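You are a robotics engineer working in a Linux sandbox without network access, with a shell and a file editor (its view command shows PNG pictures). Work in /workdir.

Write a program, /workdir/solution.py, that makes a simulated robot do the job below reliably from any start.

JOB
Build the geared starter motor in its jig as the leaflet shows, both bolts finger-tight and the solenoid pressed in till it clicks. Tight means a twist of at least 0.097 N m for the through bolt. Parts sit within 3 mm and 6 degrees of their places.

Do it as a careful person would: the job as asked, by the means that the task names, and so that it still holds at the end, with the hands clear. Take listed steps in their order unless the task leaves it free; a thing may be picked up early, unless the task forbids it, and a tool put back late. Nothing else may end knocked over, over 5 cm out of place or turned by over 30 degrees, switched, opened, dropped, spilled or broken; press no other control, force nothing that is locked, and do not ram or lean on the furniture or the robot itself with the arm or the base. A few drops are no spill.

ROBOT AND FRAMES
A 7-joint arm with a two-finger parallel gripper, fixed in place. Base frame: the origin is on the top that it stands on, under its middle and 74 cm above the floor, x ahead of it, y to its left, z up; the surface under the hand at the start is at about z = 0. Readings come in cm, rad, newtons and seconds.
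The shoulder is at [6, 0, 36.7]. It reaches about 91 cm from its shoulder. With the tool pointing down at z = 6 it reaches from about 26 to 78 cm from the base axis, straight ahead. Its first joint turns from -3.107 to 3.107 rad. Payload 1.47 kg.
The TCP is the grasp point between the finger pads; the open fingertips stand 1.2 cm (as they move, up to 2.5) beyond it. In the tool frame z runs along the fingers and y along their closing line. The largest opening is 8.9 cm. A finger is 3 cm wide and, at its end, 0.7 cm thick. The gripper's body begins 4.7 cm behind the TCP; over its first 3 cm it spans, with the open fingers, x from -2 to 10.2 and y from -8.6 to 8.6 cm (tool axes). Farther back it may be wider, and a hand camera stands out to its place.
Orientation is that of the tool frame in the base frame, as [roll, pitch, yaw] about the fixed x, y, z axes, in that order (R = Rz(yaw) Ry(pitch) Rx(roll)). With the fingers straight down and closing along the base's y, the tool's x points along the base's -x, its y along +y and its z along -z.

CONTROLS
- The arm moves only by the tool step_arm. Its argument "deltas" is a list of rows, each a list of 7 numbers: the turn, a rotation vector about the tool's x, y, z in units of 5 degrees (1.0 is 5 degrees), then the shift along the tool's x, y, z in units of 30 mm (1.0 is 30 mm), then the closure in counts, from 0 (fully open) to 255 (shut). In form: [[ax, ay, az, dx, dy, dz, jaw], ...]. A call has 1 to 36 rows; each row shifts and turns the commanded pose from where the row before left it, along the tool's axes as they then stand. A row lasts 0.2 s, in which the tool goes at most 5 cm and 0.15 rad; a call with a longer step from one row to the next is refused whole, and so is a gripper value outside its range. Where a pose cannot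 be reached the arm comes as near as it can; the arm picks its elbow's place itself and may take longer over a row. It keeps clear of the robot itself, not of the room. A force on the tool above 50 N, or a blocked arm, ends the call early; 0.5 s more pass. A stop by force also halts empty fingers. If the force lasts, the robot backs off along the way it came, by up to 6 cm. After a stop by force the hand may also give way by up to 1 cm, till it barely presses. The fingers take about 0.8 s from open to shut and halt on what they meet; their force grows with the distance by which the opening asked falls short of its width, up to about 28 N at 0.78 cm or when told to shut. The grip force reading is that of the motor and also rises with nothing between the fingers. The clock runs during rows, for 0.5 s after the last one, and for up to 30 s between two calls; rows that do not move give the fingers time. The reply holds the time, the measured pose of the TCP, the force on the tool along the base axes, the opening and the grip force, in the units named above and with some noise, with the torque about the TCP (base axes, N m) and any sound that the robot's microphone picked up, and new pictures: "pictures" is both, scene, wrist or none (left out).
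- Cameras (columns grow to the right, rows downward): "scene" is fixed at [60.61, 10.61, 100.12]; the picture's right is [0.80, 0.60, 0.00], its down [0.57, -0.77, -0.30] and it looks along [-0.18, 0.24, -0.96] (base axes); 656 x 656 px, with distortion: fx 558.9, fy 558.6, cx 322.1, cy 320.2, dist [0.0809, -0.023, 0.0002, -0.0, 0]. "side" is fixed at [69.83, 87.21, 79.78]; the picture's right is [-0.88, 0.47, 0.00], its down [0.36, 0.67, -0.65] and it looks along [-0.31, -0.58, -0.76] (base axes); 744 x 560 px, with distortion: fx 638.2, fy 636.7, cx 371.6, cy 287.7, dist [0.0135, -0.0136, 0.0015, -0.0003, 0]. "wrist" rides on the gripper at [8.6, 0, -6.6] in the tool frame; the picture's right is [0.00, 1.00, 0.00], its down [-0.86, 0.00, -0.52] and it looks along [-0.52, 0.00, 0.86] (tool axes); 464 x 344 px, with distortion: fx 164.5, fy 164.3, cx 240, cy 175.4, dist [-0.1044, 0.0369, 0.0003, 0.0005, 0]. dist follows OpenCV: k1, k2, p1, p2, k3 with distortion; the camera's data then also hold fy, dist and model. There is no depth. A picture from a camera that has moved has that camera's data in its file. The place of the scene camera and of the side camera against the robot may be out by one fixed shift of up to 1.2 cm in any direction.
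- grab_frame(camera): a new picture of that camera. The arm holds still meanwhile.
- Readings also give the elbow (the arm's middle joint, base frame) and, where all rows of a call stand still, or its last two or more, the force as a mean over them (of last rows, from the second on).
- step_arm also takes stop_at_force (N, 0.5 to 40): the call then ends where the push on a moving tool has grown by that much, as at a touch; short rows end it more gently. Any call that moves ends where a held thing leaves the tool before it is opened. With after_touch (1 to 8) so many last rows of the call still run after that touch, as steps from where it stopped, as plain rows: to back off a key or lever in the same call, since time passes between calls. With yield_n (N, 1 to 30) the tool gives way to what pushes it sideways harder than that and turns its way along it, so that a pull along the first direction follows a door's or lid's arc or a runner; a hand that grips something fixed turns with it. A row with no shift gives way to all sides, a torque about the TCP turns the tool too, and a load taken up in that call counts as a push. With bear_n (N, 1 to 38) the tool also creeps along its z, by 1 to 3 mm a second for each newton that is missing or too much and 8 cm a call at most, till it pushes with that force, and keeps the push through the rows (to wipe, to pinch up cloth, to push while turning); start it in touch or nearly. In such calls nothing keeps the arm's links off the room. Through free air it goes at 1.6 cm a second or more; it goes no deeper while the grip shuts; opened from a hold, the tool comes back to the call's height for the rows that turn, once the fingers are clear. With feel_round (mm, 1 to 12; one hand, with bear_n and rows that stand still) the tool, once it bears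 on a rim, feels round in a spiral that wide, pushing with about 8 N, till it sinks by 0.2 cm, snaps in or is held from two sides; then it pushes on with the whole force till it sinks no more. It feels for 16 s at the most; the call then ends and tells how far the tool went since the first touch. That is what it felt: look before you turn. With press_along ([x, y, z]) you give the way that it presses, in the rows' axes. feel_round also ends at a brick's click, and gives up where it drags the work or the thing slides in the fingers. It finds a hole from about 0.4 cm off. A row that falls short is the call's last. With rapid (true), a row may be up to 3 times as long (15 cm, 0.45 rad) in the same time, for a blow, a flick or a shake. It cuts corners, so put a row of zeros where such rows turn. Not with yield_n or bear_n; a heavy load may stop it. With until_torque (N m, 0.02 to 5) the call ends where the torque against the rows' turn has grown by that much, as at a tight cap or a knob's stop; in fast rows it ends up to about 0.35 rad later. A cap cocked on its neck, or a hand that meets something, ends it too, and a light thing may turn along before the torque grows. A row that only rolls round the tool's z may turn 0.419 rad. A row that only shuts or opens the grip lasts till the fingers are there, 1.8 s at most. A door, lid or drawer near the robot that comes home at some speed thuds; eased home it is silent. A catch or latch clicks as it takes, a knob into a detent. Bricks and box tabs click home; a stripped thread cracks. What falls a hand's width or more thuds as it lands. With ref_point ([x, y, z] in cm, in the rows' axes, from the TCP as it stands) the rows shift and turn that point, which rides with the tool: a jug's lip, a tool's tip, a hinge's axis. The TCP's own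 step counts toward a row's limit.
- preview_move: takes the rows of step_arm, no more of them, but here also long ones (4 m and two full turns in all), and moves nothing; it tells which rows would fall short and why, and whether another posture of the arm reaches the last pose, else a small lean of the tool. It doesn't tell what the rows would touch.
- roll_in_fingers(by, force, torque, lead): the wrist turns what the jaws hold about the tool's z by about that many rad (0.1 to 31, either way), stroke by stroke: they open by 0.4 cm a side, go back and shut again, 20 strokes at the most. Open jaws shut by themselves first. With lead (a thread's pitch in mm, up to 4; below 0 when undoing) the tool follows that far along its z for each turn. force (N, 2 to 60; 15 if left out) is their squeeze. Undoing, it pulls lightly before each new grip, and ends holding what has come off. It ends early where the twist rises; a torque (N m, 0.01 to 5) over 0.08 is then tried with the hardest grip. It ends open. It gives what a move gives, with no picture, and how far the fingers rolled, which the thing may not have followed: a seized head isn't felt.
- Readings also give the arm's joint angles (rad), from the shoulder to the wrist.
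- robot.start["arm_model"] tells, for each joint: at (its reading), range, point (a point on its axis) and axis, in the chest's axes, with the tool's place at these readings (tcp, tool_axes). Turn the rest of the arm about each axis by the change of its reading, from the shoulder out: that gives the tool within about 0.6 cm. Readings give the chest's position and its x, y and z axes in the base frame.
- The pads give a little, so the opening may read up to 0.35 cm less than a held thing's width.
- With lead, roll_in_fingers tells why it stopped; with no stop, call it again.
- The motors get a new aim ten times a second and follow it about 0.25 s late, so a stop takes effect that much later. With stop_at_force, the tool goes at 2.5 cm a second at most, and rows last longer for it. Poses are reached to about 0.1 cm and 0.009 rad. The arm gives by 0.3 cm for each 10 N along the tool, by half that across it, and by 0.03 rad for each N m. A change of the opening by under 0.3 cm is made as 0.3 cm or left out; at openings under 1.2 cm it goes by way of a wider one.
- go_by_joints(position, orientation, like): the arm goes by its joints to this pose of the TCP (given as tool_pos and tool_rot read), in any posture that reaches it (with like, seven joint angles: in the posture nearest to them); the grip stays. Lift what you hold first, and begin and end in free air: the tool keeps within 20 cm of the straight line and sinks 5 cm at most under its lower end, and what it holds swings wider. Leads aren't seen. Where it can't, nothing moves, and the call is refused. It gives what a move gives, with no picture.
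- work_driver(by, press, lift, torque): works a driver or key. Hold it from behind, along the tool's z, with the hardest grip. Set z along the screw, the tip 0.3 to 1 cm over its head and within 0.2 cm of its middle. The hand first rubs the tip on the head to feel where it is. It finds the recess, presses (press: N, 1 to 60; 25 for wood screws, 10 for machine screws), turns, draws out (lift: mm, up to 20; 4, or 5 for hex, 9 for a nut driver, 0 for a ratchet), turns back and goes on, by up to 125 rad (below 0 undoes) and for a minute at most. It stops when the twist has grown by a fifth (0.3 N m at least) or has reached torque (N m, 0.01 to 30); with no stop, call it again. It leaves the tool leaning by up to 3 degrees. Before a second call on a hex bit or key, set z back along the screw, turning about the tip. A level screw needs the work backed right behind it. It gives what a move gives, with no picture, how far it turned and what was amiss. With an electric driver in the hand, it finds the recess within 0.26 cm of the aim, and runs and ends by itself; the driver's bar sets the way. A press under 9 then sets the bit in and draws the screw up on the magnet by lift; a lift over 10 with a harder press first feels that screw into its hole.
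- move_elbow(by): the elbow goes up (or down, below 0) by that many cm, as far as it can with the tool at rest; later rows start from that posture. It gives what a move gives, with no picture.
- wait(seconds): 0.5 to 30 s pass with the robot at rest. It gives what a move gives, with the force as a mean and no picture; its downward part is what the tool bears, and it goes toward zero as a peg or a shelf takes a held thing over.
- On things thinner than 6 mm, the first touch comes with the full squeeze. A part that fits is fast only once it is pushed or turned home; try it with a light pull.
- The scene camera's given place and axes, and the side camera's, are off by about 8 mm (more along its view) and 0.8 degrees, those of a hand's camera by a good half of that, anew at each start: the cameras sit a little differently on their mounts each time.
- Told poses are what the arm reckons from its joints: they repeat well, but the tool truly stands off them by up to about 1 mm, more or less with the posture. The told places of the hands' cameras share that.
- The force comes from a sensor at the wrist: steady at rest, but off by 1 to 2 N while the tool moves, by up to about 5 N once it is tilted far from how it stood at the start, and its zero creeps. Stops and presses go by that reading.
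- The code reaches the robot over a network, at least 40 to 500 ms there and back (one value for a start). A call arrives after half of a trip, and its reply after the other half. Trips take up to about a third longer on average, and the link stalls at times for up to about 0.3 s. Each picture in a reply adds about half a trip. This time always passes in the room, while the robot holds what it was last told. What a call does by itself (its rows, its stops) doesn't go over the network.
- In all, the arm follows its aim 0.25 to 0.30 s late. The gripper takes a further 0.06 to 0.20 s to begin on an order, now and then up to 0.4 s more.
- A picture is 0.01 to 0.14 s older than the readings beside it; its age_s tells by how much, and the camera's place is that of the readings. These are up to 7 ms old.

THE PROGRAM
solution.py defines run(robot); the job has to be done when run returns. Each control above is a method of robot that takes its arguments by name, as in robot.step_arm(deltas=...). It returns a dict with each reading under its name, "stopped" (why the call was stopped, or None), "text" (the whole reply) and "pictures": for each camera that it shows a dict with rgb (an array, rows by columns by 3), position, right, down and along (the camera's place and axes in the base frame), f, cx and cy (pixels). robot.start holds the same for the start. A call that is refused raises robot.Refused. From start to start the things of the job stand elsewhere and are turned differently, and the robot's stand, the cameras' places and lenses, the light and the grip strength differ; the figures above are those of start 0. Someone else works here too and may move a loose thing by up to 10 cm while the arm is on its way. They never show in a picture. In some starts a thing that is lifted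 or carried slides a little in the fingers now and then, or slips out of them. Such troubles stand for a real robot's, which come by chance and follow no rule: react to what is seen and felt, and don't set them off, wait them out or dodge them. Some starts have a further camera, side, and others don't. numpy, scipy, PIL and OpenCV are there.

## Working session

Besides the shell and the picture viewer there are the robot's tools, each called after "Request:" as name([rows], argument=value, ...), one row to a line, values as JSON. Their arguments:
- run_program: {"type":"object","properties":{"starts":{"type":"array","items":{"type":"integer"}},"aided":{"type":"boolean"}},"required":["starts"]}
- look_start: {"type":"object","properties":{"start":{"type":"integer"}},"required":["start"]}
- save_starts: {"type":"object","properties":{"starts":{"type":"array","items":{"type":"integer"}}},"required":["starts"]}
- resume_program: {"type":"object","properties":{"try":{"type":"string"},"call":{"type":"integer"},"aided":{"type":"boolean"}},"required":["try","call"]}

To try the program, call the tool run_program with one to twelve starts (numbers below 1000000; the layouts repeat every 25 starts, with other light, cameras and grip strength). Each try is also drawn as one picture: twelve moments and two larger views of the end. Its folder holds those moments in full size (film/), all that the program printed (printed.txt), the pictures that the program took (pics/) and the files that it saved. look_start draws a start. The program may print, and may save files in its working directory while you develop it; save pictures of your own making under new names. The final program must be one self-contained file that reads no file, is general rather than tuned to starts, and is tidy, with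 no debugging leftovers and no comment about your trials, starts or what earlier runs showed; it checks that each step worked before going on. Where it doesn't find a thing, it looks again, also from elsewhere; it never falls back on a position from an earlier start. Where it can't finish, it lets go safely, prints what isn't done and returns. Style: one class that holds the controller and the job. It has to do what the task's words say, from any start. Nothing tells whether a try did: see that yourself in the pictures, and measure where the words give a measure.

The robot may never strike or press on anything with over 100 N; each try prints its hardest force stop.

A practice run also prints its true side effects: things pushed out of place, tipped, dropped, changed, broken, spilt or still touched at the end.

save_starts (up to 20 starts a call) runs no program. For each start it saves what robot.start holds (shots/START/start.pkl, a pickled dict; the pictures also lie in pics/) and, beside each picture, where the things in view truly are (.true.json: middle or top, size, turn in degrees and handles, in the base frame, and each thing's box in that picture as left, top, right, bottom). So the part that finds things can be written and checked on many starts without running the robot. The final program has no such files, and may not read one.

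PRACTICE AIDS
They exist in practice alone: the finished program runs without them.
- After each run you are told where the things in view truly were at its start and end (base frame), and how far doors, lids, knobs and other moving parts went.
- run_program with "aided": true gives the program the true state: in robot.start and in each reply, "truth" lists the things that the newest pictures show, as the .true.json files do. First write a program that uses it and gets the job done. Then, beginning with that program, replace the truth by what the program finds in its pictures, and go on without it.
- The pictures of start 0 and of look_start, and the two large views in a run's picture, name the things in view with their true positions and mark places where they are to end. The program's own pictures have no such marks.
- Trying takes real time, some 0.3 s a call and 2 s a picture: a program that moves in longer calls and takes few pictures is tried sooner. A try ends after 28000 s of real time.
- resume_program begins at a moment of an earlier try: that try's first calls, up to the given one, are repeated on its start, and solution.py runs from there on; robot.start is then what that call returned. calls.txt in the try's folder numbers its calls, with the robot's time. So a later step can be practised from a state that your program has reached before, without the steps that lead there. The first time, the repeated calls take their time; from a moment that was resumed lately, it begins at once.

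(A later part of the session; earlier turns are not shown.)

```bash
cd /workdir && cat src/1_vision.py | sed -n 331,700p
```

```text
    pose[:3, :3] = Rotation.from_matrix(axes).as_matrix()
    image = np.asarray(picture['rgb'], np.float32)
    return View(pose @ mount, np.array([picture['f'], picture.get('fy', picture['f'])]),
                np.array([picture['cx'], picture['cy']]), picture.get('dist', np.zeros(5)),
                image, colour_maps(image), list(hand))


def project(view, points):
    local = (points - view.pose[:3, 3]) @ view.pose[:3, :3]
    depth = np.maximum(local[..., 2], 0.1)
    x, y = np.clip(local[..., 0] / depth, -1.9, 1.9), np.clip(local[..., 1] / depth, -1.9, 1.9)
    k1, k2, p1, p2, k3 = view.dist
    limit = 1.5 * np.sum((view.centre / view.focal) ** 2)
    r2 = np.minimum(x * x + y * y, limit)
    gain = 1 + r2 * (k1 + r2 * (k2 + r2 * k3))
    bent = np.stack([x * gain + 2 * p1 * x * y + p2 * (r2 + 2 * x * x),
                     y * gain + 2 * p2 * x * y + p1 * (r2 + 2 * y * y)], -1)
    return bent * view.focal + view.centre


def in_picture(view, pixels, margin=3):
    size = np.array(view.image.shape[1::-1])
    return ((pixels > margin) & (pixels < size - 1 - margin)).all(-1)


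def sample(image, pixels, method=cv2.INTER_LINEAR):
    return cv2.remap(image, pixels.astype(np.float32), None, method,
                     borderMode=cv2.BORDER_REPLICATE)


def colour_search(view, shape, poses, radius, others=(), count=1):
    """Slides a drawing of the model, in each of the poses, over a level square.

    Returns the best fits by colour; what the hand or other things hide counts as unknown."""
    eye = view.pose[:3, 3]
    middle = apply(poses[0], (shape.points.min(0) + shape.points.max(0)) / 2)
    size = np.ptp(shape.points, axis=0).max()
    cell = max(1.2 * np.linalg.norm(middle - eye) / view.focal[0], size / 50)
    halo = int(np.ceil(max(0.5, size / 20) / cell))
    rays = np.vstack([apply(pose, shape.points[::3]) for pose in poses]) - eye
    if rays[:, 2].max() > -1:
        return []
    shadow = eye + rays * ((middle[2] - eye[2]) / rays[:, 2:])
    half = int(np.abs(shadow - middle).max() / cell) + halo + 2
    steps = int(radius / cell)
    if half > 150:
        return []
    line = np.arange(-half - steps, half + steps + 1) * cell
    plane = middle + np.stack([*np.meshgrid(line, line), np.zeros((len(line),) * 2)], -1)
    pixels, rays = project(view, plane), unit(plane - eye)
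    cover = cast([*others, *view.hand], eye, rays.reshape(-1, 3), 0.1)[0].reshape(plane.shape[:2])
    seen = in_picture(view, pixels, 0) & (cover > np.linalg.norm(plane - eye, axis=-1))
    if not seen.any():
        return []
    ground = [np.where(seen, sample(m, pixels), np.float32(0.35)) for m in view.maps]
    inner = rays[steps:len(line) - steps, steps:len(line) - steps]
    scores = []
    for pose in poses:
        drawing = cast([Thing(shape, pose)], eye, inner.reshape(-1, 3))[1].reshape(inner.shape[:2])
        areas = np.bincount(drawing.ravel(), minlength=WOOD + 1)[:WOOD]
        weights = areas ** 0.7 * np.where(np.arange(WOOD) == GREY, 0.4, 1)
        weights /= max(weights.sum(), 1e-9)
        body = (drawing != WOOD).astype(np.float32)
        rim = cv2.dilate(body, np.ones((2 * halo + 1,) * 2)) - body
        score = np.zeros((2 * steps + 1,) * 2, np.float32)
        for colour in np.flatnonzero(areas):
            kernel = (drawing == colour) / areas[colour] - 0.6 * rim / max(rim.sum(), 1)
            score += weights[colour] * cv2.matchTemplate(ground[colour], kernel.astype(np.float32),
                                                         cv2.TM_CCORR)
        scores.append(score)
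    best, which = np.max(scores, 0), np.argmax(scores, 0)
    fits = []
    for _ in range(count):
        row, column = np.unravel_index(best.argmax(), best.shape)
        move = shift((column - steps) * cell, (row - steps) * cell)
        fits.append(Fit(move @ poses[which[row, column]], float(best[row, column])))
        cv2.circle(best, (int(column), int(row)), int(min(size, 4) / cell), -1, -1)
    return fits


def share_in_view(view, thing, others):
    """How much of a thing lies in the picture with nothing else before it."""
    points, eye = apply(thing.pose, thing.model.points[::3]), view.pose[:3, 3]
    cover = cast([*others, *view.hand], eye, unit(points - eye), 0.3)[0]
    return np.mean(in_picture(view, project(view, points)) & (cover > np.linalg.norm(points - eye, axis=1)))


def visible_edges(view, thing, others):
    """The model's edge points that the view shows, their normals in the picture, and
    whether the picture should get darker (1), lighter (-1) or just change (0) along them."""
    shape, pose = thing
    eye = view.pose[:3, 3]
    local_eye = apply(inverse(pose), eye)
    points, tangents = [shape.points], [shape.tangents]
    for p in shape.prisms:
        x, y, r = p.circles[0]
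        away = np.hypot(local_eye[0] - x, local_eye[1] - y)
        if len(p.circles) == 1 and away > r + 1:
            angles = (np.arctan2(local_eye[1] - y, local_eye[0] - x)
                      + np.array([-1, 1]) * np.arccos(r / away))
            for height in np.arange(p.low + 0.4, p.high - 0.25, 0.4):
                points.append(r * heading(angles) + (x, y, height))
                tangents.append([UP, UP])
    points, tangents = apply(pose, np.vstack(points)), np.vstack(tangents) @ pose[:3, :3].T
    distance, rays = np.linalg.norm(points - eye, axis=1), unit(points - eye)
    keep = in_picture(view, project(view, points))
    keep &= cast([thing], eye, rays, -0.04)[0] > distance - 0.4
    keep &= cast([*others, *view.hand], eye, rays, 0.15)[0] > distance
    keep &= points[:, 2] > 0.17
    points, tangents, rays = points[keep], tangents[keep], rays[keep]
    sideways = unit(np.cross(rays, tangents)) * 0.1
    before, after = (cast([thing, *others], eye, unit(points + s * sideways - eye))[1]
                     for s in (-1, 1))
    pixels = project(view, points)
    normals = unit(project(view, points + 0.01 * tangents) - pixels)[:, ::-1] * (1, -1)
    normals *= np.sign(((project(view, points + sideways) - pixels) * normals).sum(1))[:, None]
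    contrast = np.log(BRIGHTNESS[before] / BRIGHTNESS[after])
    polarity = np.where(np.abs(contrast) > 0.5, np.sign(contrast), 0)
    for p in shape.prisms:
        for x, y, r, chamfer in p.holes:
            if chamfer > 0.05:
                outward = points - apply(pose, (x, y, p.high - chamfer))
                on_hole = np.linalg.norm(outward, axis=1) < r + 0.001
                polarity[on_hole] = -np.sign((outward * sideways).sum(1))[on_hole]
    keep = (before != after) | (polarity != 0)
    return points[keep], normals[keep], polarity[keep]


def edge_strength(difference, polarity):
    size = np.sqrt((difference ** 2).mean(-1))
    return size * (difference.sum(-1) * polarity >= 0)


def edge_scan(view, thing, others, moves):
    """The pose, out of the given moves of the thing, whose outline lies best on edges."""
    points, normals, polarity = visible_edges(view, thing, others)
    if len(points) < 6:
        return thing.pose
    pixels = project(view, np.array([apply(move, points) for move in moves]))
    strength = edge_strength(sample(view.image, pixels - normals)
                             - sample(view.image, pixels + normals), polarity)
    return moves[(strength / (strength + 25)).sum(1).argmax()] @ thing.pose


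def match_edges(view, thing, others, span):
    """Looks for each visible model edge within span pixels along its normal."""
    points, normals, polarity = visible_edges(view, thing, others)
    if not len(points):
        return Match(points, normals, normals, polarity, 0)
    offsets = np.arange(-span - 0.75, span + 0.76, 0.25)
    pixels = project(view, points)
    profile = sample(view.image, pixels[:, None] + offsets[:, None] * normals[:, None],
                     cv2.INTER_CUBIC)
    strength = edge_strength(profile[:, :-6] - profile[:, 6:], polarity[:, None])
    left, middle, right = strength[:, :-2], strength[:, 1:-1], strength[:, 2:]
    offsets = offsets[4:-4]
    peaks = middle * ((middle >= left) & (middle >= right))
    at = np.arange(len(points)), (peaks * np.exp(-(offsets / span) ** 2)).argmax(1)
    bend = np.minimum(left[at] - 2 * middle[at] + right[at], -1e-6)
    offset = offsets[at[1]] + 0.125 * np.clip((left[at] - right[at]) / bend, -1, 1)
    ok = peaks[at] > 8
    found = pixels + offset[:, None] * normals
    return Match(points[ok], found[ok], normals[ok], polarity[ok], len(points))


def misfit(view, match, move, bloom):
    """Pixels from the moved model edges to the found ones; bright areas bloom a little."""
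    error = project(view, apply(move, match.points)) - match.found
    return (error * match.normals).sum(1) + bloom * match.polarity


def robust_solve(residuals, x, sigmas, scale):
    """Gauss-Newton steps with Cauchy weights and a prior round zero; sigma 0 fixes a value."""
    x, free = x.copy(), np.flatnonzero(sigmas)
    prior = 1 / sigmas[free] ** 2
    base = residuals(x)
    jacobian = np.stack([(residuals(x + 1e-4 * np.eye(len(x))[i]) - base) / 1e-4 for i in free], 1)
    step = np.zeros(len(free))
    for _ in range(5):
        weights = 1 / (scale ** 2 + (base + jacobian @ step) ** 2) / 4
        step = -np.linalg.solve((jacobian.T * weights) @ jacobian + np.diag(prior),
                                (jacobian.T * weights) @ base + prior * x[free])
    x[free] += step
    return x


def fit_pose(views, thing, others, sigmas, spans=(3, 2, 1.5, 1.5), frame=None):
    """Fits a pose to the edges in the views. Sigmas tell how far it may be off, along and
    about the axes of the frame. The score is the share of its visible edges that are there."""
    if frame is None:
        frame = shift(*middle_of(thing))

    def move(x):
        return frame @ shift(*x[:3]) @ turn(*x[3:6]) @ inverse(frame)

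    x, score = np.zeros(7), 0.0
    for span in spans:
        moved, back = Thing(thing.model, move(x) @ thing.pose), inverse(move(x))
        matches = [match_edges(view, moved, others, span) for view in views]
        if sum(len(match.points) for match in matches) < 8:
            return Fit(thing.pose, 0.0)

        def residuals(y):
            return np.concatenate([misfit(view, match, move(y) @ back, y[6])
                                   for view, match in zip(views, matches)])

        x = robust_solve(residuals, x, np.r_[sigmas, 0.1], span / 4)
        score = np.sum(np.abs(residuals(x)) < 0.9) / sum(match.expected for match in matches)
    return Fit(move(x) @ thing.pose, float(score))


def scan_level(view, thing, others, radius):
    """Edge scan over level shifts."""
    pixel = np.linalg.norm(thing.pose[:3, 3] - view.pose[:3, 3]) / view.focal[0]
    line = np.linspace(-radius, radius, 2 * min(int(radius / pixel) + 1, 12) + 1)
    return edge_scan(view, thing, others, [shift(x, y) for x in line for y in line])


def scan_yaw(view, thing, others, period):
    """The turn of a thing about its own axis that puts most of its edges on edges."""
    def strength(pose):
        points, normals, polarity = visible_edges(view, Thing(thing.model, pose), others)
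        if not len(points):
            return 0.0
        pixels = project(view, points)[None]
        value = edge_strength(sample(view.image, pixels - normals)
                              - sample(view.image, pixels + normals), polarity)
        return np.mean(value / (value + 25))

    return max((thing.pose @ turn(z=a) for a in np.arange(0, period, 0.09)), key=strength)


def calibrate(views, jig, others):
    """The error of the hand camera's mount and the jig's pose, from views of the jig.

    Each view comes with the jig's pose as it appears in that view alone."""
    def mount(x):
        return shift(*x[:3]) @ turn(*x[3:6])

    def place(x):
        return shift(*x[6:8]) @ jig @ turn(z=x[8])

    def corrected(view, x):
        return view._replace(pose=view.pose @ mount(x))

    x = np.zeros(10)
    sigmas = np.array([0.6, 0.6, 0.6, 0.012, 0.012, 0.012, 3, 3, 0.1, 0.2])
    matches = [(match_edges(view, Thing(JIG, seen), others, 2), seen) for view, seen in views]
    for span in (8, 3, 2, 1.5, 1.5):
        def residuals(y):
            return np.concatenate([misfit(corrected(view, y), match, place(y) @ inverse(seen), y[9])
                                   for (view, _), (match, seen) in zip(views, matches)])

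        x = robust_solve(residuals, x, sigmas, span / 4)
        error = np.median(np.abs(residuals(x)))
        matches = [(match_edges(corrected(view, x), Thing(JIG, place(x)), others, min(span, 3)),
                    place(x)) for view, _ in views]
    return mount(x), place(x), error
```

```bash
cd /workdir && cat src/2_job.py | sed -n 1,400p
```

```text
# -------------------------------------------------------------------------------- arm

SHOULDER = np.array([6.0, 0.0, 36.7])
CAMERA = np.array([8.6, 0.0, -6.6])
WIDEST = 8.88
ROLL_LIMIT = 2.7


def azimuth(point):
    return np.arctan2(point[1] - SHOULDER[1], point[0] - SHOULDER[0])


def jaw_for(opening):
    return int(np.clip(round((WIDEST - opening) / 0.03497), 0, 255))


def pointing_down(point, yaw, lean=0.0):
    """A tool pose with its x along yaw, leaning about the fingers' closing line."""
    return shift(*point) @ turn(z=yaw) @ turn(x=np.pi) @ turn(y=lean)


def polar(tool):
    """Azimuth, radius and height of the tool round the first joint, its yaw and its lean."""
    point = tool[:3, 3]
    local = turn(z=-azimuth(point)) @ tool
    lean = swing(-UP, local[:3, 2])
    return np.r_[azimuth(point), np.linalg.norm(point[:2] - SHOULDER[:2]), point[2],
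                 yaw_of(turn(*-lean) @ local), lean]


def from_polar(values):
    return (shift(*SHOULDER[:2]) @ turn(z=values[0]) @ shift(values[1], 0, values[2])
            @ turn(*values[4:]) @ pointing_down((0, 0, 0), values[3]))


def wrist_of(tool):
    inward = unit(apply(inverse(tool), SHOULDER) * (1, 1, 0))
    return apply(tool, 7.6 * inward - 24.7 * UP)


def roll_of(tool):
    """How far the last joint is turned from its middle, with the elbow up."""
    x, y, _ = apply(inverse(tool), SHOULDER)
    return max(abs(np.arctan2(y, -x)), abs(polar(tool)[3]))


def reachable(tool):
    return 14.0 < np.linalg.norm(wrist_of(tool) - SHOULDER) < 64.3 and roll_of(tool) < ROLL_LIMIT


def roll_cost(tool):
    roll = roll_of(tool)
    return 0.1 * roll + max(roll - 1.9, 0)


def raised(pose, by):
    return shift(z=by) @ pose


# -------------------------------------------------------------------------------- job

# folds: the turns by which a part is the same in its place (0: round)
# width, flats: its width between the fingers, and the directions in which they may close
# tips, offset: the fingertips' height over its foot, and its place along the fingers' width
# seat, lead: the height of its foot in the jig, and from how far over that it is guided
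Part = namedtuple('Part', 'name model folds width flats tips offset seat lead')
SQUARE, HEXAGON = np.arange(4) * np.pi / 2, np.arange(6) * np.pi / 3
PARTS = {part.name: part for part in (
    Part('drive shaft', SHAFT, 3, 4.3, None, 5.25, 0.0, 1.0, 5.0),
    *[Part(f'planet gear {n}', PLANET, 0, 1.6, None, 0.2, offset, 7.0, 1.0)
      for n, offset in ((1, 0.0), (2, 0.7), (3, 0.7))],
    Part('ring gear', RING, 0, 5.35, None, 0.7, 0.0, DECK, 2.0),
    Part('gear shield', SHIELD, 0, 2.2, None, 0.58, 0.0, 8.1, 0.3),
    Part('armature', ARMATURE, 0, 2.2, None, 7.0, 0.0, 7.0, 2.5),
    Part('field casing', CASING, 0, 6.2, None, 5.8, 0.0, DECK, 10.8),
    Part('brush plate', BRUSH_PLATE, 4, 4.8, SQUARE, 0.48, 0.0, 14.2, 2.6),
    Part('end cover', COVER, 2, 2.2, None, 2.25, 0.0, 14.5, 2.3),
    *[Part(f'through bolt {n}', BOLT, 0, 1.2, HEXAGON, 11.75, 0.0, 5.6, 11.0) for n in (1, 2)],
    Part('solenoid', SOLENOID, 2, 4.0, None, 4.0, -0.4, 4.8, 1.2))}
BOLTS = [PARTS['through bolt 1'], PARTS['through bolt 2']]
ON_BENCH = [PARTS[name] for name in ('end cover', 'brush plate', 'gear shield', 'field casing',
                                     'ring gear', 'drive shaft', 'planet gear 3')]
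IN_RACKS = [(ARMATURE, (16.96, 5.32, 2.7)), (SOLENOID, (16.96, -10.28, 4.1)),
            (BOLT, (26.46, 2.22, 0.0)), (BOLT, (26.46, -4.18, 0.0))]
BENCH = (-41, -27.5), (46, 18)
PLATE_TOP = 0.8
CARRY_HEIGHT = 9.8
BOLT_SINKS = 0.35
THREAD_LENGTH = 0.6
PITCH_MM = 1.0
ADVANCE = PITCH_MM / 10 / (2 * np.pi)
TIGHT_TORQUE = 0.16
LEAST_TORQUE = 0.12
PROBES = [(0, 0, 0), *(0.09 * heading(SQUARE + 0.4)), *(0.2 * heading(HEXAGON))]

Sighting = namedtuple('Sighting', 'model pose score')


def period_of(part):
    """The turn after which a part looks the same; 0 if it is round."""
    count = part.folds or (0 if part.flats is None else len(part.flats))
    return 2 * np.pi / count if count else 0.0


class Trouble(Exception):
    """A step did not work."""


class StarterBuilder:
    """Moves the arm, keeps track of the things on the bench and does the job."""

    def __init__(self, robot):
        self.robot = robot
        self.jaw = 0
        self.mount = np.eye(4)
        self.jig = None
        self.fixed = [Thing(STAND, np.eye(4))]
        self.loose = []
        self.built = {}
        self.held = self.in_hand = self.taken_from = None
        self.clicked = False
        self.note(robot.start)

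    # ---- moving

    def note(self, reply, aim=None):
        """Takes in a reply. Rows count from the pose last asked for, which the arm only meets
        to within its joints' steps, so that pose is kept up from the rows and the readings."""
        self.reply = reply
        self.tool = shift(*reply['tool_pos'])
        self.tool[:3, :3] = Rotation.from_euler('xyz', reply['tool_rot']).as_matrix()
        self.opening = reply['grip_width']
        self.clicked |= any(sound in str(reply.get('heard')) for sound in ('snap', 'click'))
        if aim is None or np.linalg.norm(self.tool[:3, 3] - aim[:3, 3]) > 0.25:
            self.aim, self.free_moves = self.tool, 0
        elif aim is not self.aim:
            self.free_moves += 1
            self.aim = between(aim, self.tool, max(1 / self.free_moves, 0.25))
        return reply

    def still(self, count=1, **options):
        reply = self.robot.step_arm(deltas=[[0, 0, 0, 0, 0, 0, self.jaw]] * count, **options)
        return self.note(reply, None if 'bear_n' in options else self.aim)

    def follow(self, path, speed=18.0, **options):
        """Goes through the poses in straight lines. Returns whether it got to the end."""
        poses = [self.aim]
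        for pose in path:
            last = poses[-1]
            count = int(max(np.linalg.norm(pose[:3, 3] - last[:3, 3]) / (0.2 * speed),
                            np.linalg.norm(spin_of(inverse(last) @ pose)) / 0.14)) + 1
            poses += [between(last, pose, (i + 1) / count) for i in range(count)]
        while len(poses) > 1:
            leg, poses = [self.aim] + poses[1:37], poses[36:]
            steps = [inverse(a) @ b for a, b in zip(leg, leg[1:])]
            rows = [[*(np.degrees(spin_of(step)) / 5).tolist(), *(step[:3, 3] / 3).tolist(), self.jaw]
                    for step in steps]
            reply = self.robot.step_arm(deltas=rows, **options)
            self.note(reply, None if reply['stopped'] else leg[-1])
            if reply['stopped'] or 'out of reach' in reply['text']:
                return False
        return True

    def travel(self, goal):
        """Goes to a pose over everything that is known to stand on the bench."""
        start, end = polar(self.tool), polar(goal)
        change = end - start
        length = np.hypot(change[0] * max(start[1], end[1]), change[1])
        spin = abs(change[0] + change[3]) + np.linalg.norm(change[4:])
        path = []
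        if length > 0.6 or spin > 0.08:
            movers, things = self.movers(), self.things('held')
            path = [from_polar(values) for values in
                    np.linspace(start, end, int(max(length / 3, spin / 0.13)) + 2)]
            heights = np.array([self.free_height(pose, movers, things) for pose in path])
            heights = np.max([heights, np.r_[heights[1:], 0], np.r_[0, heights[:-1]]], 0)
            heights = np.maximum(heights, np.linspace(start[2], end[2], len(path)))
            heights = np.minimum(np.maximum.accumulate(heights),
                                 np.maximum.accumulate(heights[::-1])[::-1])
            path = [raised(pose, height - pose[2, 3]) for pose, height in zip(path, heights)]
        path.append(goal)
        for leg in np.array_split(path, len(path) // 20 + 1):
            if not self.follow(leg):
                raise Trouble('the arm was stopped on its way')
            self.keep_elbow_up()

    def keep_elbow_up(self):
        along = unit(wrist_of(self.tool) - SHOULDER)
        aside, elbow = unit(np.cross(UP, along)), self.reply['elbow'] - SHOULDER
        if abs(np.arctan2(elbow @ aside, elbow @ np.cross(along, aside))) > 0.4:
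            with suppress(self.robot.Refused):
                self.note(self.robot.move_elbow(by=30), self.aim.copy())

    @staticmethod
    def free_height(tool, movers, things):
        def carried():
            return [Thing(shape, tool @ pose) for shape, pose in movers]

        tool = raised(tool, CARRY_HEIGHT - points_of(carried())[:, 2].min())
        while tool[2, 3] < 40 and room_round(carried(), things, 1.6) < 1.5:
            tool = raised(tool, 1.0)
        return tool[2, 3]

    def movers(self):
        """The hand and what it holds, in the tool frame."""
        hand = [Thing(hand_model(self.opening), np.eye(4))]
        return hand + [Thing(self.held.model, self.in_hand)] if self.held else hand

    def grip(self, opening):
        self.jaw = jaw_for(opening)
        self.still(2)

    def unwind(self):
        """Takes up the plain posture, high over the jig."""
        angle = float(azimuth(self.jig[:3, 3]))
        pose = from_polar([angle, 39, 34, 0, 0, 0, 0])
        self.travel(pose)
        with suppress(self.robot.Refused):
            self.note(self.robot.go_by_joints(
                position=pose[:3, 3].tolist(), like=[angle, 0, 0, 2.2, 0, 1, 0],
                orientation=Rotation.from_matrix(pose[:3, :3]).as_euler('xyz').tolist()))

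    # ---- seeing

    def things(self, *but):
        """Everything known on the bench and in the hand, but for those named or given."""
        things = {name: Thing(PARTS[name].model, self.jig @ pose) for name, pose in self.built.items()}
        if self.jig is not None:
            things['jig'] = Thing(JIG, self.jig)
        if self.held:
            things['held'] = Thing(self.held.model, self.tool @ self.in_hand)
        names = [item for item in but if isinstance(item, str)]
        return (self.fixed + [thing for name, thing in things.items() if name not in names]
                + [Thing(*seen[:2]) for seen in self.loose if all(seen is not item for item in but)])

    def forget(self, sighting):
        self.loose = [seen for seen in self.loose if seen is not sighting]

    def look(self):
        picture = self.still(pictures='wrist')['pictures']['wrist']
        fingers = Thing(Model(hand_prisms(self.opening), None, None), self.tool)
        return make_view(picture, self.mount, [fingers])

    def overview(self, camera='scene'):
        return make_view(self.robot.grab_frame(camera=camera)['pictures'][camera])

    @staticmethod
    def spot_jig(view, poses, radius):
        best = Fit(None, 0.68)
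        end_for_end = turn_about(JIG.prisms[1].centre, np.pi * UP)
        for rough in colour_search(view, JIG, poses, radius, count=2):
            for pose in (rough.pose, rough.pose @ end_for_end):
                pose = scan_level(view, Thing(JIG, pose), [], 1.0)
                fit = fit_pose([view], Thing(JIG, pose), [], [2, 2, 2, 0, 0, 0.2], (6, 4, 3, 2, 1.5, 1.5))
                if rough.score > 0.4 and fit.score > best.score:
                    best = fit
        return best.pose

    def find_jig(self):
        """Finds the jig with the scene camera, swinging the arm aside if it is in the way."""
        self.follow([raised(self.tool, max(0, 36 - self.tool[2, 3]))])
        poses = [shift(30, 0) @ turn(z=a) @ shift(0, 1.8) for a in np.arange(36) * np.pi / 18]
        for angle in (None, -0.9, 0.9, 0.0):
            if angle is not None:
                self.travel(from_polar([angle, 28, 38, 0, 0, 0, 0]))
            self.jig = self.spot_jig(self.overview(), poses, 65)
            if self.jig is not None:
                self.jig[2, 3] = 0
                return
        raise Trouble('the jig was not found')

    def calibrate_hand_camera(self):
        """Looks at the jig from all round to learn how the hand's camera sits on its mount."""
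        def over_jig(yaw, height, back):
            yaw += azimuth(self.jig[:3, 3])
            return pointing_down(apply(self.jig, (0, -2, height)) - back * heading(yaw), yaw)

        self.unwind()
        self.park()
        view = self.aligned_overview()
        self.fixed[1:] = [Thing(RACKS, self.jig), self.find_leaflet(view)]
        self.loose = [Sighting(shape, self.jig @ shift(*place), 0.9) for shape, place in IN_RACKS]
        self.survey(view)
        views, hand = [], hand_model(self.opening)
        for yaw, height, back in ((2.1, 22, 2), (2.1, 13, 5), (0.7, 13, 0), (0, 22, 6),
                                  (-0.7, 13, 5), (-2.1, 13, 0), (-2.1, 22, 6)):
            pose = over_jig(yaw, height, back)
            while pose[2, 3] < 36 and room_round([Thing(hand, pose)], self.things(), 4.0) < 3.5:
                pose = raised(pose, 1.0)
            self.travel(pose)
            view = self.look()
            seen = self.spot_jig(view, [self.jig], 5)
            if seen is not None:
                views.append((view, seen))
        if len(views) < 4:
            raise Trouble('the hand camera does not see the jig')
        self.mount, jig, error = calibrate(views, self.jig, [])
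        if error > 0.6:
            raise Trouble('the views of the jig do not agree')
        correction = jig @ inverse(self.jig)
        self.jig = jig
        self.outward = azimuth(jig[:3, 3]) - yaw_of(jig)
        self.loose = [seen._replace(pose=correction @ seen.pose) for seen in self.loose]
        self.fixed[1:] = [Thing(shape, correction @ pose) for shape, pose in self.fixed[1:]]

    def park(self, aside=0.0):
        """Draws the arm back out of the scene camera's view of the bench."""
        self.travel(from_polar([azimuth(self.jig[:3, 3]) + aside, 24, 38, 0, 0, 0, 0]))

    def aligned_overview(self, camera='scene'):
        """A picture from a fixed camera, whose place is corrected by where it shows the jig."""
        view = self.overview(camera)
        seen = self.spot_jig(view, [self.jig], 5)
        return view if seen is None else view._replace(pose=self.jig @ inverse(seen) @ view.pose)

    def find_leaflet(self, view):
        poses = [self.jig @ shift(0, 16) @ turn(z=a) @ turn(x=LEAFLET_SLOPE)
                 for a in np.radians(np.arange(-24, 25, 4))]
        pose = colour_search(view, LEAFLET, poses, 18)[0].pose
        line = np.arange(-2, 2.1, 0.25)
        turns = [turn_about(pose[:3, 3], (0, 0, a)) for a in np.arange(-0.16, 0.16, 0.01)]
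        moves = [shift(x, y) @ spin for spin in turns for x in line for y in line]
        return Thing(LEAFLET, edge_scan(view, Thing(LEAFLET, pose), [], moves))

    @staticmethod
    def candidates(view, part, pose, radius, others, count):
        """Places round a pose where the view seems to show the part, the likeliest first."""
        period = period_of(part)
        poses = [pose @ turn(z=a) for a in np.arange(0, max(period, 0.1), 0.27)]
        found = []
        for rough in colour_search(view, part.model, poses, radius, others, count):
            if rough.score < 0.35:
                continue
            near = scan_level(view, Thing(part.model, rough.pose), others, 0.4)
            if period:
                near = scan_yaw(view, Thing(part.model, near), others, period)
            fit = fit_pose([view], Thing(part.model, near), others,
                           [1, 1, 0.02, 0, 0, 0.3 * bool(period)], (2.5, 1.5, 1.5))
            if fit.score > (0.62 if view.hand else 0.5) and fit.score * rough.score > 0.3:
                found.append(Sighting(part.model, raised(fit.pose, pose[2, 3] - fit.pose[2, 3]),
                                      fit.score * rough.score + bool(view.hand)))
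        return sorted(found, key=lambda seen: -seen.score)

    def on_bench(self, point, margin=0.0):
        local = apply(inverse(self.jig), point)[:2]
        return (local + margin > BENCH[0]).all() and (local - margin < BENCH[1]).all()

    def floor_at(self, point):
        """The height on which a part comes to rest there: the bench's or that of the jig's plate."""
        plate = JIG.prisms[1]
        local = apply(inverse(self.jig), point) * (1, 1, 0)
        return PLATE_TOP * (local @ plate.planes.T <= plate.reach).all()

    def survey(self, view, centres=None):
        """Notes the parts that a view shows standing on the bench and that are not known yet."""
        if centres is None:
            centres = [self.jig[:3, 3] + (x, y, 0) for x in range(-44, 45, 22) for y in range(-44, 45, 22)]
        places = [shift(*centre[:2]) for centre in centres if self.on_bench(centre, 12)]
        places.append(shift(*apply(self.jig, JIG.prisms[1].centre)[:2], PLATE_TOP))
        for part in ON_BENCH:
            count = sum(other.model is part.model and other.name not in self.built
                        for other in PARTS.values())
            known = [seen for seen in self.loose if seen.model is part.model]
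            others = self.things(*known)
            found = [seen for place in places if count for seen in
                     self.candidates(view, part, place, 11.5, others, count + 1)]
            for seen in sorted(found, key=lambda seen: -seen.score):
                foot = seen.pose[:3, 3]
                if (count and self.on_bench(foot) and abs(self.floor_at(foot) - foot[2]) < 0.1
                        and clearance(foot[None] + 0.4 * UP, others) > 0.3):
                    others.append(Thing(*seen[:2]))
                    count -= 1
                    if all(apart(seen.pose, old.pose) > 1.5 for old in known):
                        self.loose.append(seen)

    def confirm(self, view, part, old):
        """Renews a sighting from near by, or drops it if the part is not there."""
        self.forget(old)
        thing, others, period = Thing(*old[:2]), self.things(), period_of(part)
        if self.stands_free(old):
            self.loose += self.candidates(view, part, old.pose, 2.5, others, 1)
            return
        thing = thing._replace(pose=scan_level(view, thing, others, 0.2))
        if part.flats is not None:
            thing = thing._replace(pose=scan_yaw(view, thing, others, period))
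        fit = fit_pose([view], thing, others, [0.1, 0.1, 0.02, 0, 0, 0.1 * bool(period)])
        if fit.score > 0.35:
            self.loose.append(Sighting(part.model, fit.pose, 1 + fit.score))

    @staticmethod
    def stands_free(seen):
        return any(part.model is seen.model for part in ON_BENCH) and seen.pose[2, 3] < PLATE_TOP + 0.1

    def review(self, view, centre):
        """Brings what is known of the loose parts round a place up to date."""
        for old in sorted(self.loose, key=lambda seen: -height_of(seen.model)):
            if (self.stands_free(old) and 1 < apart(old.pose, centre) < 14
                    and share_in_view(view, Thing(*old[:2]), self.things(old)) > 0.7):
```

```bash
cd /workdir && cat src/2_job.py | sed -n 401,900p
```

```text
                self.confirm(view, next(part for part in ON_BENCH if part.model is old.model), old)
        self.survey(view, [centre[:3, 3]])

    def see_jig(self, view):
        """Takes the jig's pose as it appears from the arm's present posture."""
        fit = fit_pose([view], Thing(JIG, self.jig), self.things('jig'), [0.2, 0.2, 0.2, 0, 0, 0.01])
        if fit.score < 0.5:
            raise Trouble('the jig is not seen in its place')
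        self.jig = fit.pose

    def see_built(self, view, part):
        """The pose of a part that is in the jig, in the jig's frame."""
        thing = Thing(part.model, self.jig @ self.built[part.name])
        others = self.things(part.name)
        if part.model is BOLT:
            thing = Thing(BOLT, scan_yaw(view, thing, others, period_of(part)))
        fit = fit_pose([view], thing, others, [0.1, 0.1, 0.2, 0.02, 0.02, 0.1 * bool(period_of(part))],
                       (4, 3, 2, 1.5, 1.5))
        return Fit(inverse(self.jig) @ fit.pose, fit.score)

    def see_carrier(self, view):
        """The turn of the drive shaft, which spins freely with the planets on it."""
        names = list(self.built)
        shaft = self.built['drive shaft']
        planets = [disc(0.82, 6.0, 7.0, BRASS, at=(inverse(shaft) @ self.built[name])[:2, 3])
                   for name in names[1:]]
        shape, others = model(*SHAFT.prisms, *planets), self.things(*names)
        spun = scan_yaw(view, Thing(shape, self.jig @ shaft @ turn(z=-0.54)), others, 1.1)
        kept, spun = (fit_pose([view], Thing(shape, pose), others, [0.02, 0.02, 0.01, 0, 0, 0.05],
                               (2, 1.5, 1.5)) for pose in (self.jig @ shaft, spun))
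        fit = spun if spun.score > kept.score + 0.05 else kept
        return turn(z=yaw_of(inverse(self.jig @ shaft) @ fit.pose) * (fit.score > 0.55))

    def search(self, part):
        """Looks for a part with the fixed cameras, then from near by with the hand's."""
        def found():
            return any(seen.model is part.model for seen in self.loose)

        for angle in (0.0, -0.9, 0.9):
            self.park(angle)
            for camera in self.robot.start['pictures']:
                if camera != 'wrist' and not found():
                    self.survey(self.aligned_overview(camera))
            if found():
                return
        raise Trouble(f'the {part.name} was not found')

    # ---- picking up

    def seat_of(self, part):
        """Where the part belongs, in the jig's frame."""
        number = int(part.name[-1]) - 1 if part.name[-1].isdigit() else 0
        x = y = 0.0
        if part.model is PLANET:
            outward = heading(self.outward)
            x, y, _ = PINS[np.argsort(-PINS @ outward)[number]]
        elif part.model is BOLT:
            x = BOLT_SPAN * (1 - 2 * number)
        elif part.model is SOLENOID:
            y = SOCKET_Y
        return shift(x, y, part.seat)

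    def plan_place(self, part, in_hand):
        """The part's seat, turned so that the hand has the most room; None if it has none."""
        seat, things = self.seat_of(part), self.things('held')
        hand = hand_model(part.width + 0.8)
        best = Fit(None, -np.inf)
        count = part.folds or 24
        for angle in np.arange(count) * 2 * np.pi / count:
            tool = self.jig @ seat @ turn(z=angle) @ inverse(in_hand)
            if reachable(tool) and reachable(raised(tool, part.lead + 2)):
                room = room_round([Thing(hand, raised(tool, 0.25))], things, 1.0)
                score = room + 2 * min(room, 0.3) - 0.15 * roll_cost(tool)
                if room > 0.1 and score > best.score:
                    best = Fit(seat @ turn(z=angle), score)
        return best.pose

    def plan_grasp(self, part, seen):
        """The tool pose that takes the part with the most room and the least lean."""
        pose, things, hand = seen.pose, self.things(seen), hand_model(part.width + 1.6)
        outward = azimuth(pose[:3, 3])
        if part.flats is not None:
            yaws = yaw_of(pose) + part.flats
        elif part.model is SOLENOID:
            yaws = yaw_of(pose) + SQUARE[1::2]
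        else:
            yaws = outward + np.arange(24) * np.pi / 12
        options = []
        for degrees in (0, 6, 12, 18, 24, 30, 35, 40, 45, 50):
            for lean in {np.radians(degrees), -np.radians(degrees)}:
                along = part.offset if degrees < 10 else -np.sign(lean) * min(1.35, 0.9 + degrees / 80)
                height = part.tips + abs(np.sin(lean)) * (1.5 + np.sign(lean) * along)
                for yaw in yaws:
                    tool = (pointing_down(apply(pose, height * UP), yaw, lean)
                            @ shift(-along, 0, -fingertip(part.width)))
                    if not all(reachable(raised(tool, up)) for up in (0, 4, 8, 12)):
                        continue
                    room = min(room_round([Thing(hand, raised(tool, up))], things, 1.5) for up in (0, 3, 6))
                    eye = apply(tool, CAMERA)
                    sight = apply(pose, height * UP) - eye
                    hidden = cast(things, eye, unit(sight[None]), 0.7)[0][0] < np.linalg.norm(sight) - 1.5
                    score = (room + 4 * min(room, 0.5) - 3 * abs(lean) - roll_cost(tool) - 0.8 * hidden
                             - 0.1 * abs(polar(tool)[3] - polar(self.tool)[3]))
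                    if room > 0.1:
                        options.append(Fit(tool, score))
            if options and max(fit.score for fit in options) > 3.0 - 3 * np.radians(degrees):
                break
        for option in sorted(options, key=lambda fit: -fit.score):
            if self.plan_place(part, inverse(option.pose) @ pose) is not None:
                return option.pose
        raise Trouble(f'the hand cannot get at the {part.name}')

    def choose(self, part):
        """The likeliest of the loose parts of that kind that the hand can take, and the grasp."""
        if not any(seen.model is part.model for seen in self.loose):
            self.search(part)
        options = [seen for seen in self.loose if seen.model is part.model]
        options.sort(key=lambda seen: apart(seen.pose, self.tool) / 10 * (seen.score > 1) - 4 * seen.score)
        for seen in options[:-1]:
            try:
                return seen, self.plan_grasp(part, seen)
            except Trouble:
                continue
        return options[-1], self.plan_grasp(part, options[-1])

    def pick(self, part):
        self.jaw = jaw_for(part.width + 1.6)
        if abs(self.reply['joint angles'][2]) > 1.3:
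            self.unwind()
        seen, grasp = self.choose(part)
        for _ in range(6):
            top = max(middle_of(seen)[2] + height_of(part.model) / 2 + 2, CARRY_HEIGHT)
            hover = raised(grasp, top - apply(grasp, fingertip(part.width) * UP)[2])
            self.travel(hover)
            above = self.look()
            self.confirm(above, part, seen)
            self.review(above, seen.pose)
            seen, grasp = self.choose(part)
            if apart(grasp, self.tool) < 1.5 and np.linalg.norm(spin_of(inverse(grasp) @ self.tool)) < 0.3:
                break
        else:
            raise Trouble(f'the {part.name} is not seen clearly')
        hover = raised(grasp, self.tool[2, 3] - grasp[2, 3])
        if not self.follow([hover, grasp], 2.5, stop_at_force=5):
            raise Trouble(f'the fingers met something beside the {part.name}')
        near, thing, others = self.look(), Thing(*seen[:2]), self.things(seen)
        keyed, in_view = bool(period_of(part)), share_in_view(near, thing, others) > 0.25
        sigmas = [0.2, 0.2, 0.06, 0, 0, 0.1 * keyed]
        if in_view and self.stands_free(seen) and fit_pose([near], thing, others, sigmas).score < 0.4:
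            raise Trouble(f'the {part.name} is not between the fingers')
        pose = fit_pose([above, near][:1 + in_view], thing, others, sigmas).pose
        self.grip(-1)
        view = self.look()
        if abs(self.opening - part.width) > 0.35:
            raise Trouble(f'the fingers did not close on the {part.name}')
        self.forget(seen)
        pose = shift(*-self.tool[:3, 1] * apply(inverse(self.tool) @ pose, part.tips * UP)[1]) @ pose
        if part.flats is not None:
            pose = pose @ turn(z=wrap(yaw_of(inverse(pose) @ self.tool), period_of(part)))
        fit = fit_pose([view], Thing(part.model, pose), others, [0.1, 0.1, 0.01, 0.01, 0.01, 0.05 * keyed])
        self.held, self.taken_from = part, seen.pose
        self.in_hand = inverse(self.tool) @ (fit.pose if in_view and fit.score > 0.4 else pose)
        if not self.follow([raised(self.aim, up) for up in (0.2, 0.6, 1.2, 6.0)], 8.0):
            raise Trouble(f'the {part.name} did not come up')

    def check_grip(self):
        if self.opening < self.held.width - 0.45:
            raise Trouble(f'the {self.held.name} has slipped')

    def see_held(self, view):
        """Finds how the part sits in the fingers now."""
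        self.check_grip()
        part, others = self.held, self.things('held')
        keyed = bool(period_of(part))
        thing = Thing(part.model, self.tool @ self.in_hand)
        pinch = self.tool @ shift(*apply(self.in_hand, (part.tips + 0.4) * UP))
        fit = fit_pose([view], thing, others, [0.1, 0.1, 0.01, 0.01, 0.01, 0.05 * keyed], frame=pinch)
        slides = [pinch @ shift(x, 0, z) @ turn(y=angle) @ inverse(pinch)
                  for x in np.arange(-0.72, 0.73, 0.08) for z in np.arange(-0.4, 0.9, 0.08)
                  for angle in np.arange(-0.3, 0.31, 0.03)]
        slid = fit_pose([view], thing._replace(pose=edge_scan(view, thing, others, slides)), others,
                        [0.3, 0.1, 0.3, 0.01, 0.1, 0.1 * keyed], frame=pinch)
        before, after = (project(view, apply(pose, part.model.points)) for pose in (fit.pose, slid.pose))
        if slid.score > fit.score + 0.1 and np.linalg.norm(after - before, axis=1).max() > 2:
            fit = slid
        if fit.score < 0.4:
            raise Trouble(f'the {part.name} is not seen in the fingers')
        self.in_hand = inverse(self.tool) @ fit.pose

    # ---- putting in

    def line_up(self, part, seat):
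        """Looks from over the seat. Gives the tool's pose in line with the pin or hole that
        the part meets first, and its pose with the part in its seat."""
        view = self.look()
        self.see_held(view)
        self.see_jig(view)
        entry = seat[:3, 3]
        if part.model is PLANET:
            entry = apply(self.see_carrier(view), entry)
        elif part.model is BOLT:
            cover = self.see_built(view, PARTS['end cover'])
            entry = apply(cover.pose @ inverse(self.built['end cover']), entry + part.lead * UP)
        home = seat @ inverse(self.in_hand)
        return self.jig @ shift(*(entry - seat[:3, 3])[:2]) @ home, self.jig @ home

    def lower(self, entry, home, lead, end=-0.5):
        """Lowers the held part till it bears. Where it is stopped short, it tries a little to
        each side. Returns how far over its seat it stands."""
        way = [raised(entry, lead + 0.4), raised(entry, lead - 0.55), raised(home, lead - 0.8),
               raised(home, end)]
        probes, lowest, aside, centre = [], np.inf, np.zeros(3), np.zeros(3)
        while True:
            self.follow([shift(*aside) @ pose for pose in way if pose[2, 3] < self.aim[2, 3]],
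                        1.1, stop_at_force=8)
            self.check_grip()
            gap = self.tool[2, 3] - home[2, 3]
            if gap < lowest - 0.35:
                probes, lowest, centre = PROBES[1:], gap, aside
            if gap < max(end, 0) + 0.15 or not probes:
                return gap
            aside = centre + probes.pop(0)
            start = raised(entry if gap > lead - 0.55 else home, gap + 0.3)
            self.follow([raised(self.aim, 0.3), shift(*aside) @ start], 2.0)

    def let_go(self, part, pose):
        """Opens the fingers a little and draws them up off the part."""
        self.grip(self.opening + 0.8)
        self.held = None
        top = apply(pose, part.model.points)[:, 2].max()
        low = apply(self.tool, hand_model(self.opening).points)[:, 2].min()
        self.follow([raised(self.aim, 0.5), raised(self.aim, max(top - low, 0) + 2.0)], 5.0)

    def place(self, part):
        for _ in range(3):
            seat = self.plan_place(part, self.in_hand)
            if seat is None:
                raise Trouble(f'the {part.name} cannot be put in as it is held')
            self.travel(raised(self.jig @ seat @ inverse(self.in_hand), part.lead + 2.0))
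            entry, home = self.line_up(part, seat)
            if apart(entry, self.tool) < 0.6 and np.linalg.norm(spin_of(inverse(entry) @ self.tool)) < 0.06:
                break
        self.follow([raised(entry, part.lead + 0.6)], 4.0)
        end = BOLT_SINKS if part.model is BOLT else -0.5
        if self.lower(entry, home, part.lead, end) > max(end, 0) + 0.3:
            raise Trouble(f'the {part.name} does not go into its seat')
        self.let_go(part, self.jig @ seat)
        self.built[part.name] = seat
        self.check_seated(part)

    def check_seated(self, part):
        view = self.look()
        self.see_jig(view)
        seat, fit = self.built[part.name], self.see_built(view, part)
        off = np.linalg.norm(middle_of(Thing(part.model, fit.pose)) - middle_of(Thing(part.model, seat)))
        error = inverse(seat) @ fit.pose
        if fit.score < 0.45 or off > 0.3 or tilt_of(error) > 0.08 or part.folds and abs(yaw_of(error)) > 0.08:
            del self.built[part.name]
            if fit.score >= 0.45:
                self.loose.append(Sighting(part.model, self.jig @ fit.pose, 2.0))
            raise Trouble(f'the {part.name} does not sit in its place')

    def recover(self):
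        """Gets the hand empty and up after a step that did not work."""
        part = self.held
        if part and self.opening > part.width - 0.45:
            self.follow([raised(self.aim, 1.0)], 2.0)
            home = self.taken_from @ inverse(self.in_hand)
            self.travel(raised(home, 7.0))
            self.lower(home, home, 6.0)
            self.let_go(part, self.taken_from)
            self.loose.append(Sighting(part.model, self.taken_from, 2.0))
        else:
            if part:
                self.loose.append(Sighting(part.model, self.taken_from, 0.5))
            self.held = None
            if self.jaw == 255:
                self.grip(self.opening + 1.0)
            self.follow([raised(self.aim, max(1.0, 20 - self.tool[2, 3]))], 6.0)
            self.review(self.look(), self.tool)

    def install(self, part):
        for _ in range(4):
            try:
                self.pick(part)
                self.place(part)
                return
            except Trouble as trouble:
                print(f'Trying again, as {trouble}.')
                self.recover()
        raise Trouble(f'the {part.name} could not be put in')

    # ---- fastening

    def reach_for(self, part, opening, height, yaws):
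        """Brings the open fingers, pointing straight down, to a height on a part in the jig."""
        def over(pose, up):
            tools = [pointing_down(apply(pose, (height + up) * UP), yaw_of(pose) + yaw)
                     @ shift(z=-fingertip(opening)) for yaw in yaws]
            return min(tools, key=lambda tool: abs(polar(tool)[3]))

        self.jaw = jaw_for(opening)
        self.travel(over(self.jig @ self.built[part.name], 2.8))
        view = self.look()
        self.see_jig(view)
        fit = self.see_built(view, part)
        if fit.score < 0.35:
            raise Trouble(f'the {part.name} is not seen in its place')
        pose = self.jig @ shift(*self.built[part.name][:3, 3]) @ turn(z=yaw_of(fit.pose))
        self.travel(over(pose, 2.0))
        if not self.follow([over(pose, 0.0)], 2.5, stop_at_force=6):
            raise Trouble(f'the fingers met something at the {part.name}')

    def screw(self, bolt, angle):
        """Turns a bolt in by an angle at the most. Returns the twist that stopped it, or 0."""
        self.reach_for(bolt, bolt.width + 1.2, bolt.tips + 0.1, HEXAGON)
        turned, why = 0.0, None
        while turned < angle - 0.2 and not why:
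            reply = self.note(self.robot.roll_in_fingers(
                by=min(angle - turned, 17.0), force=40 if angle < 7 else 15, torque=TIGHT_TORQUE,
                lead=PITCH_MM))
            turned, why = turned + max(reply['fingers rolled'], 0.5), reply['stopped']
        self.jaw = jaw_for(bolt.width + 1.2)
        self.follow([raised(self.aim, 3.0)], 5.0)
        self.built[bolt.name] = raised(self.built[bolt.name], -ADVANCE * min(turned, self.turn_left(bolt)))
        about = re.search(r'about ([\d.]+) N m', why or '')
        return float(about[1]) if about else TIGHT_TORQUE * ('torque asked for' in (why or ''))

    def turn_left(self, bolt):
        return (self.built[bolt.name][2, 3] - bolt.seat + THREAD_LENGTH) / ADVANCE

    def tighten(self, bolt, tries):
        """Returns whether the bolt took the twist with its head down on the cover."""
        return any(self.screw(bolt, self.turn_left(bolt) + 2.5) >= LEAST_TORQUE and self.turn_left(bolt) < 6
                   for _ in range(tries))

    def tighten_bolts(self):
        """Runs both bolts down before either is tight, as one alone would cock the cover, and
        goes over them a second time, as each shifts the load on the other."""
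        self.screw(BOLTS[1], self.turn_left(BOLTS[1]) - 4.0)
        for bolt in BOLTS:
            if not self.tighten(bolt, 12):
                raise Trouble(f'{bolt.name} does not get tight')
        for bolt in BOLTS:
            self.tighten(bolt, 2)

    def press_home(self, part):
        """Presses on the solenoid with the fingertips, harder and harder, till it clicks."""
        if self.clicked:
            return
        self.reach_for(part, 1.3, height_of(part.model) + 0.4, SQUARE[1::2])
        start = self.aim
        self.follow([raised(start, -1.8)], 1.0, stop_at_force=5)
        for _ in range(14):
            if self.clicked or np.linalg.norm(self.reply['wrist_force']) > 43:
                break
            self.follow([raised(self.aim, -0.18)], 1.0)
        self.follow([raised(start, 3.0)], 4.0)
        if not self.clicked:
            raise Trouble(f'the {part.name} did not click')

    def build(self):
        if self.jig is None:
            self.find_jig()
            self.calibrate_hand_camera()
        for part in PARTS.values():
            if part.model is SOLENOID:
                self.tighten_bolts()
                self.clicked = False
            if part.name not in self.built:
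                self.install(part)
        self.press_home(PARTS['solenoid'])
        self.check_seated(PARTS['solenoid'])
        self.park()


def run(robot):
    StarterBuilder(robot).build()
```

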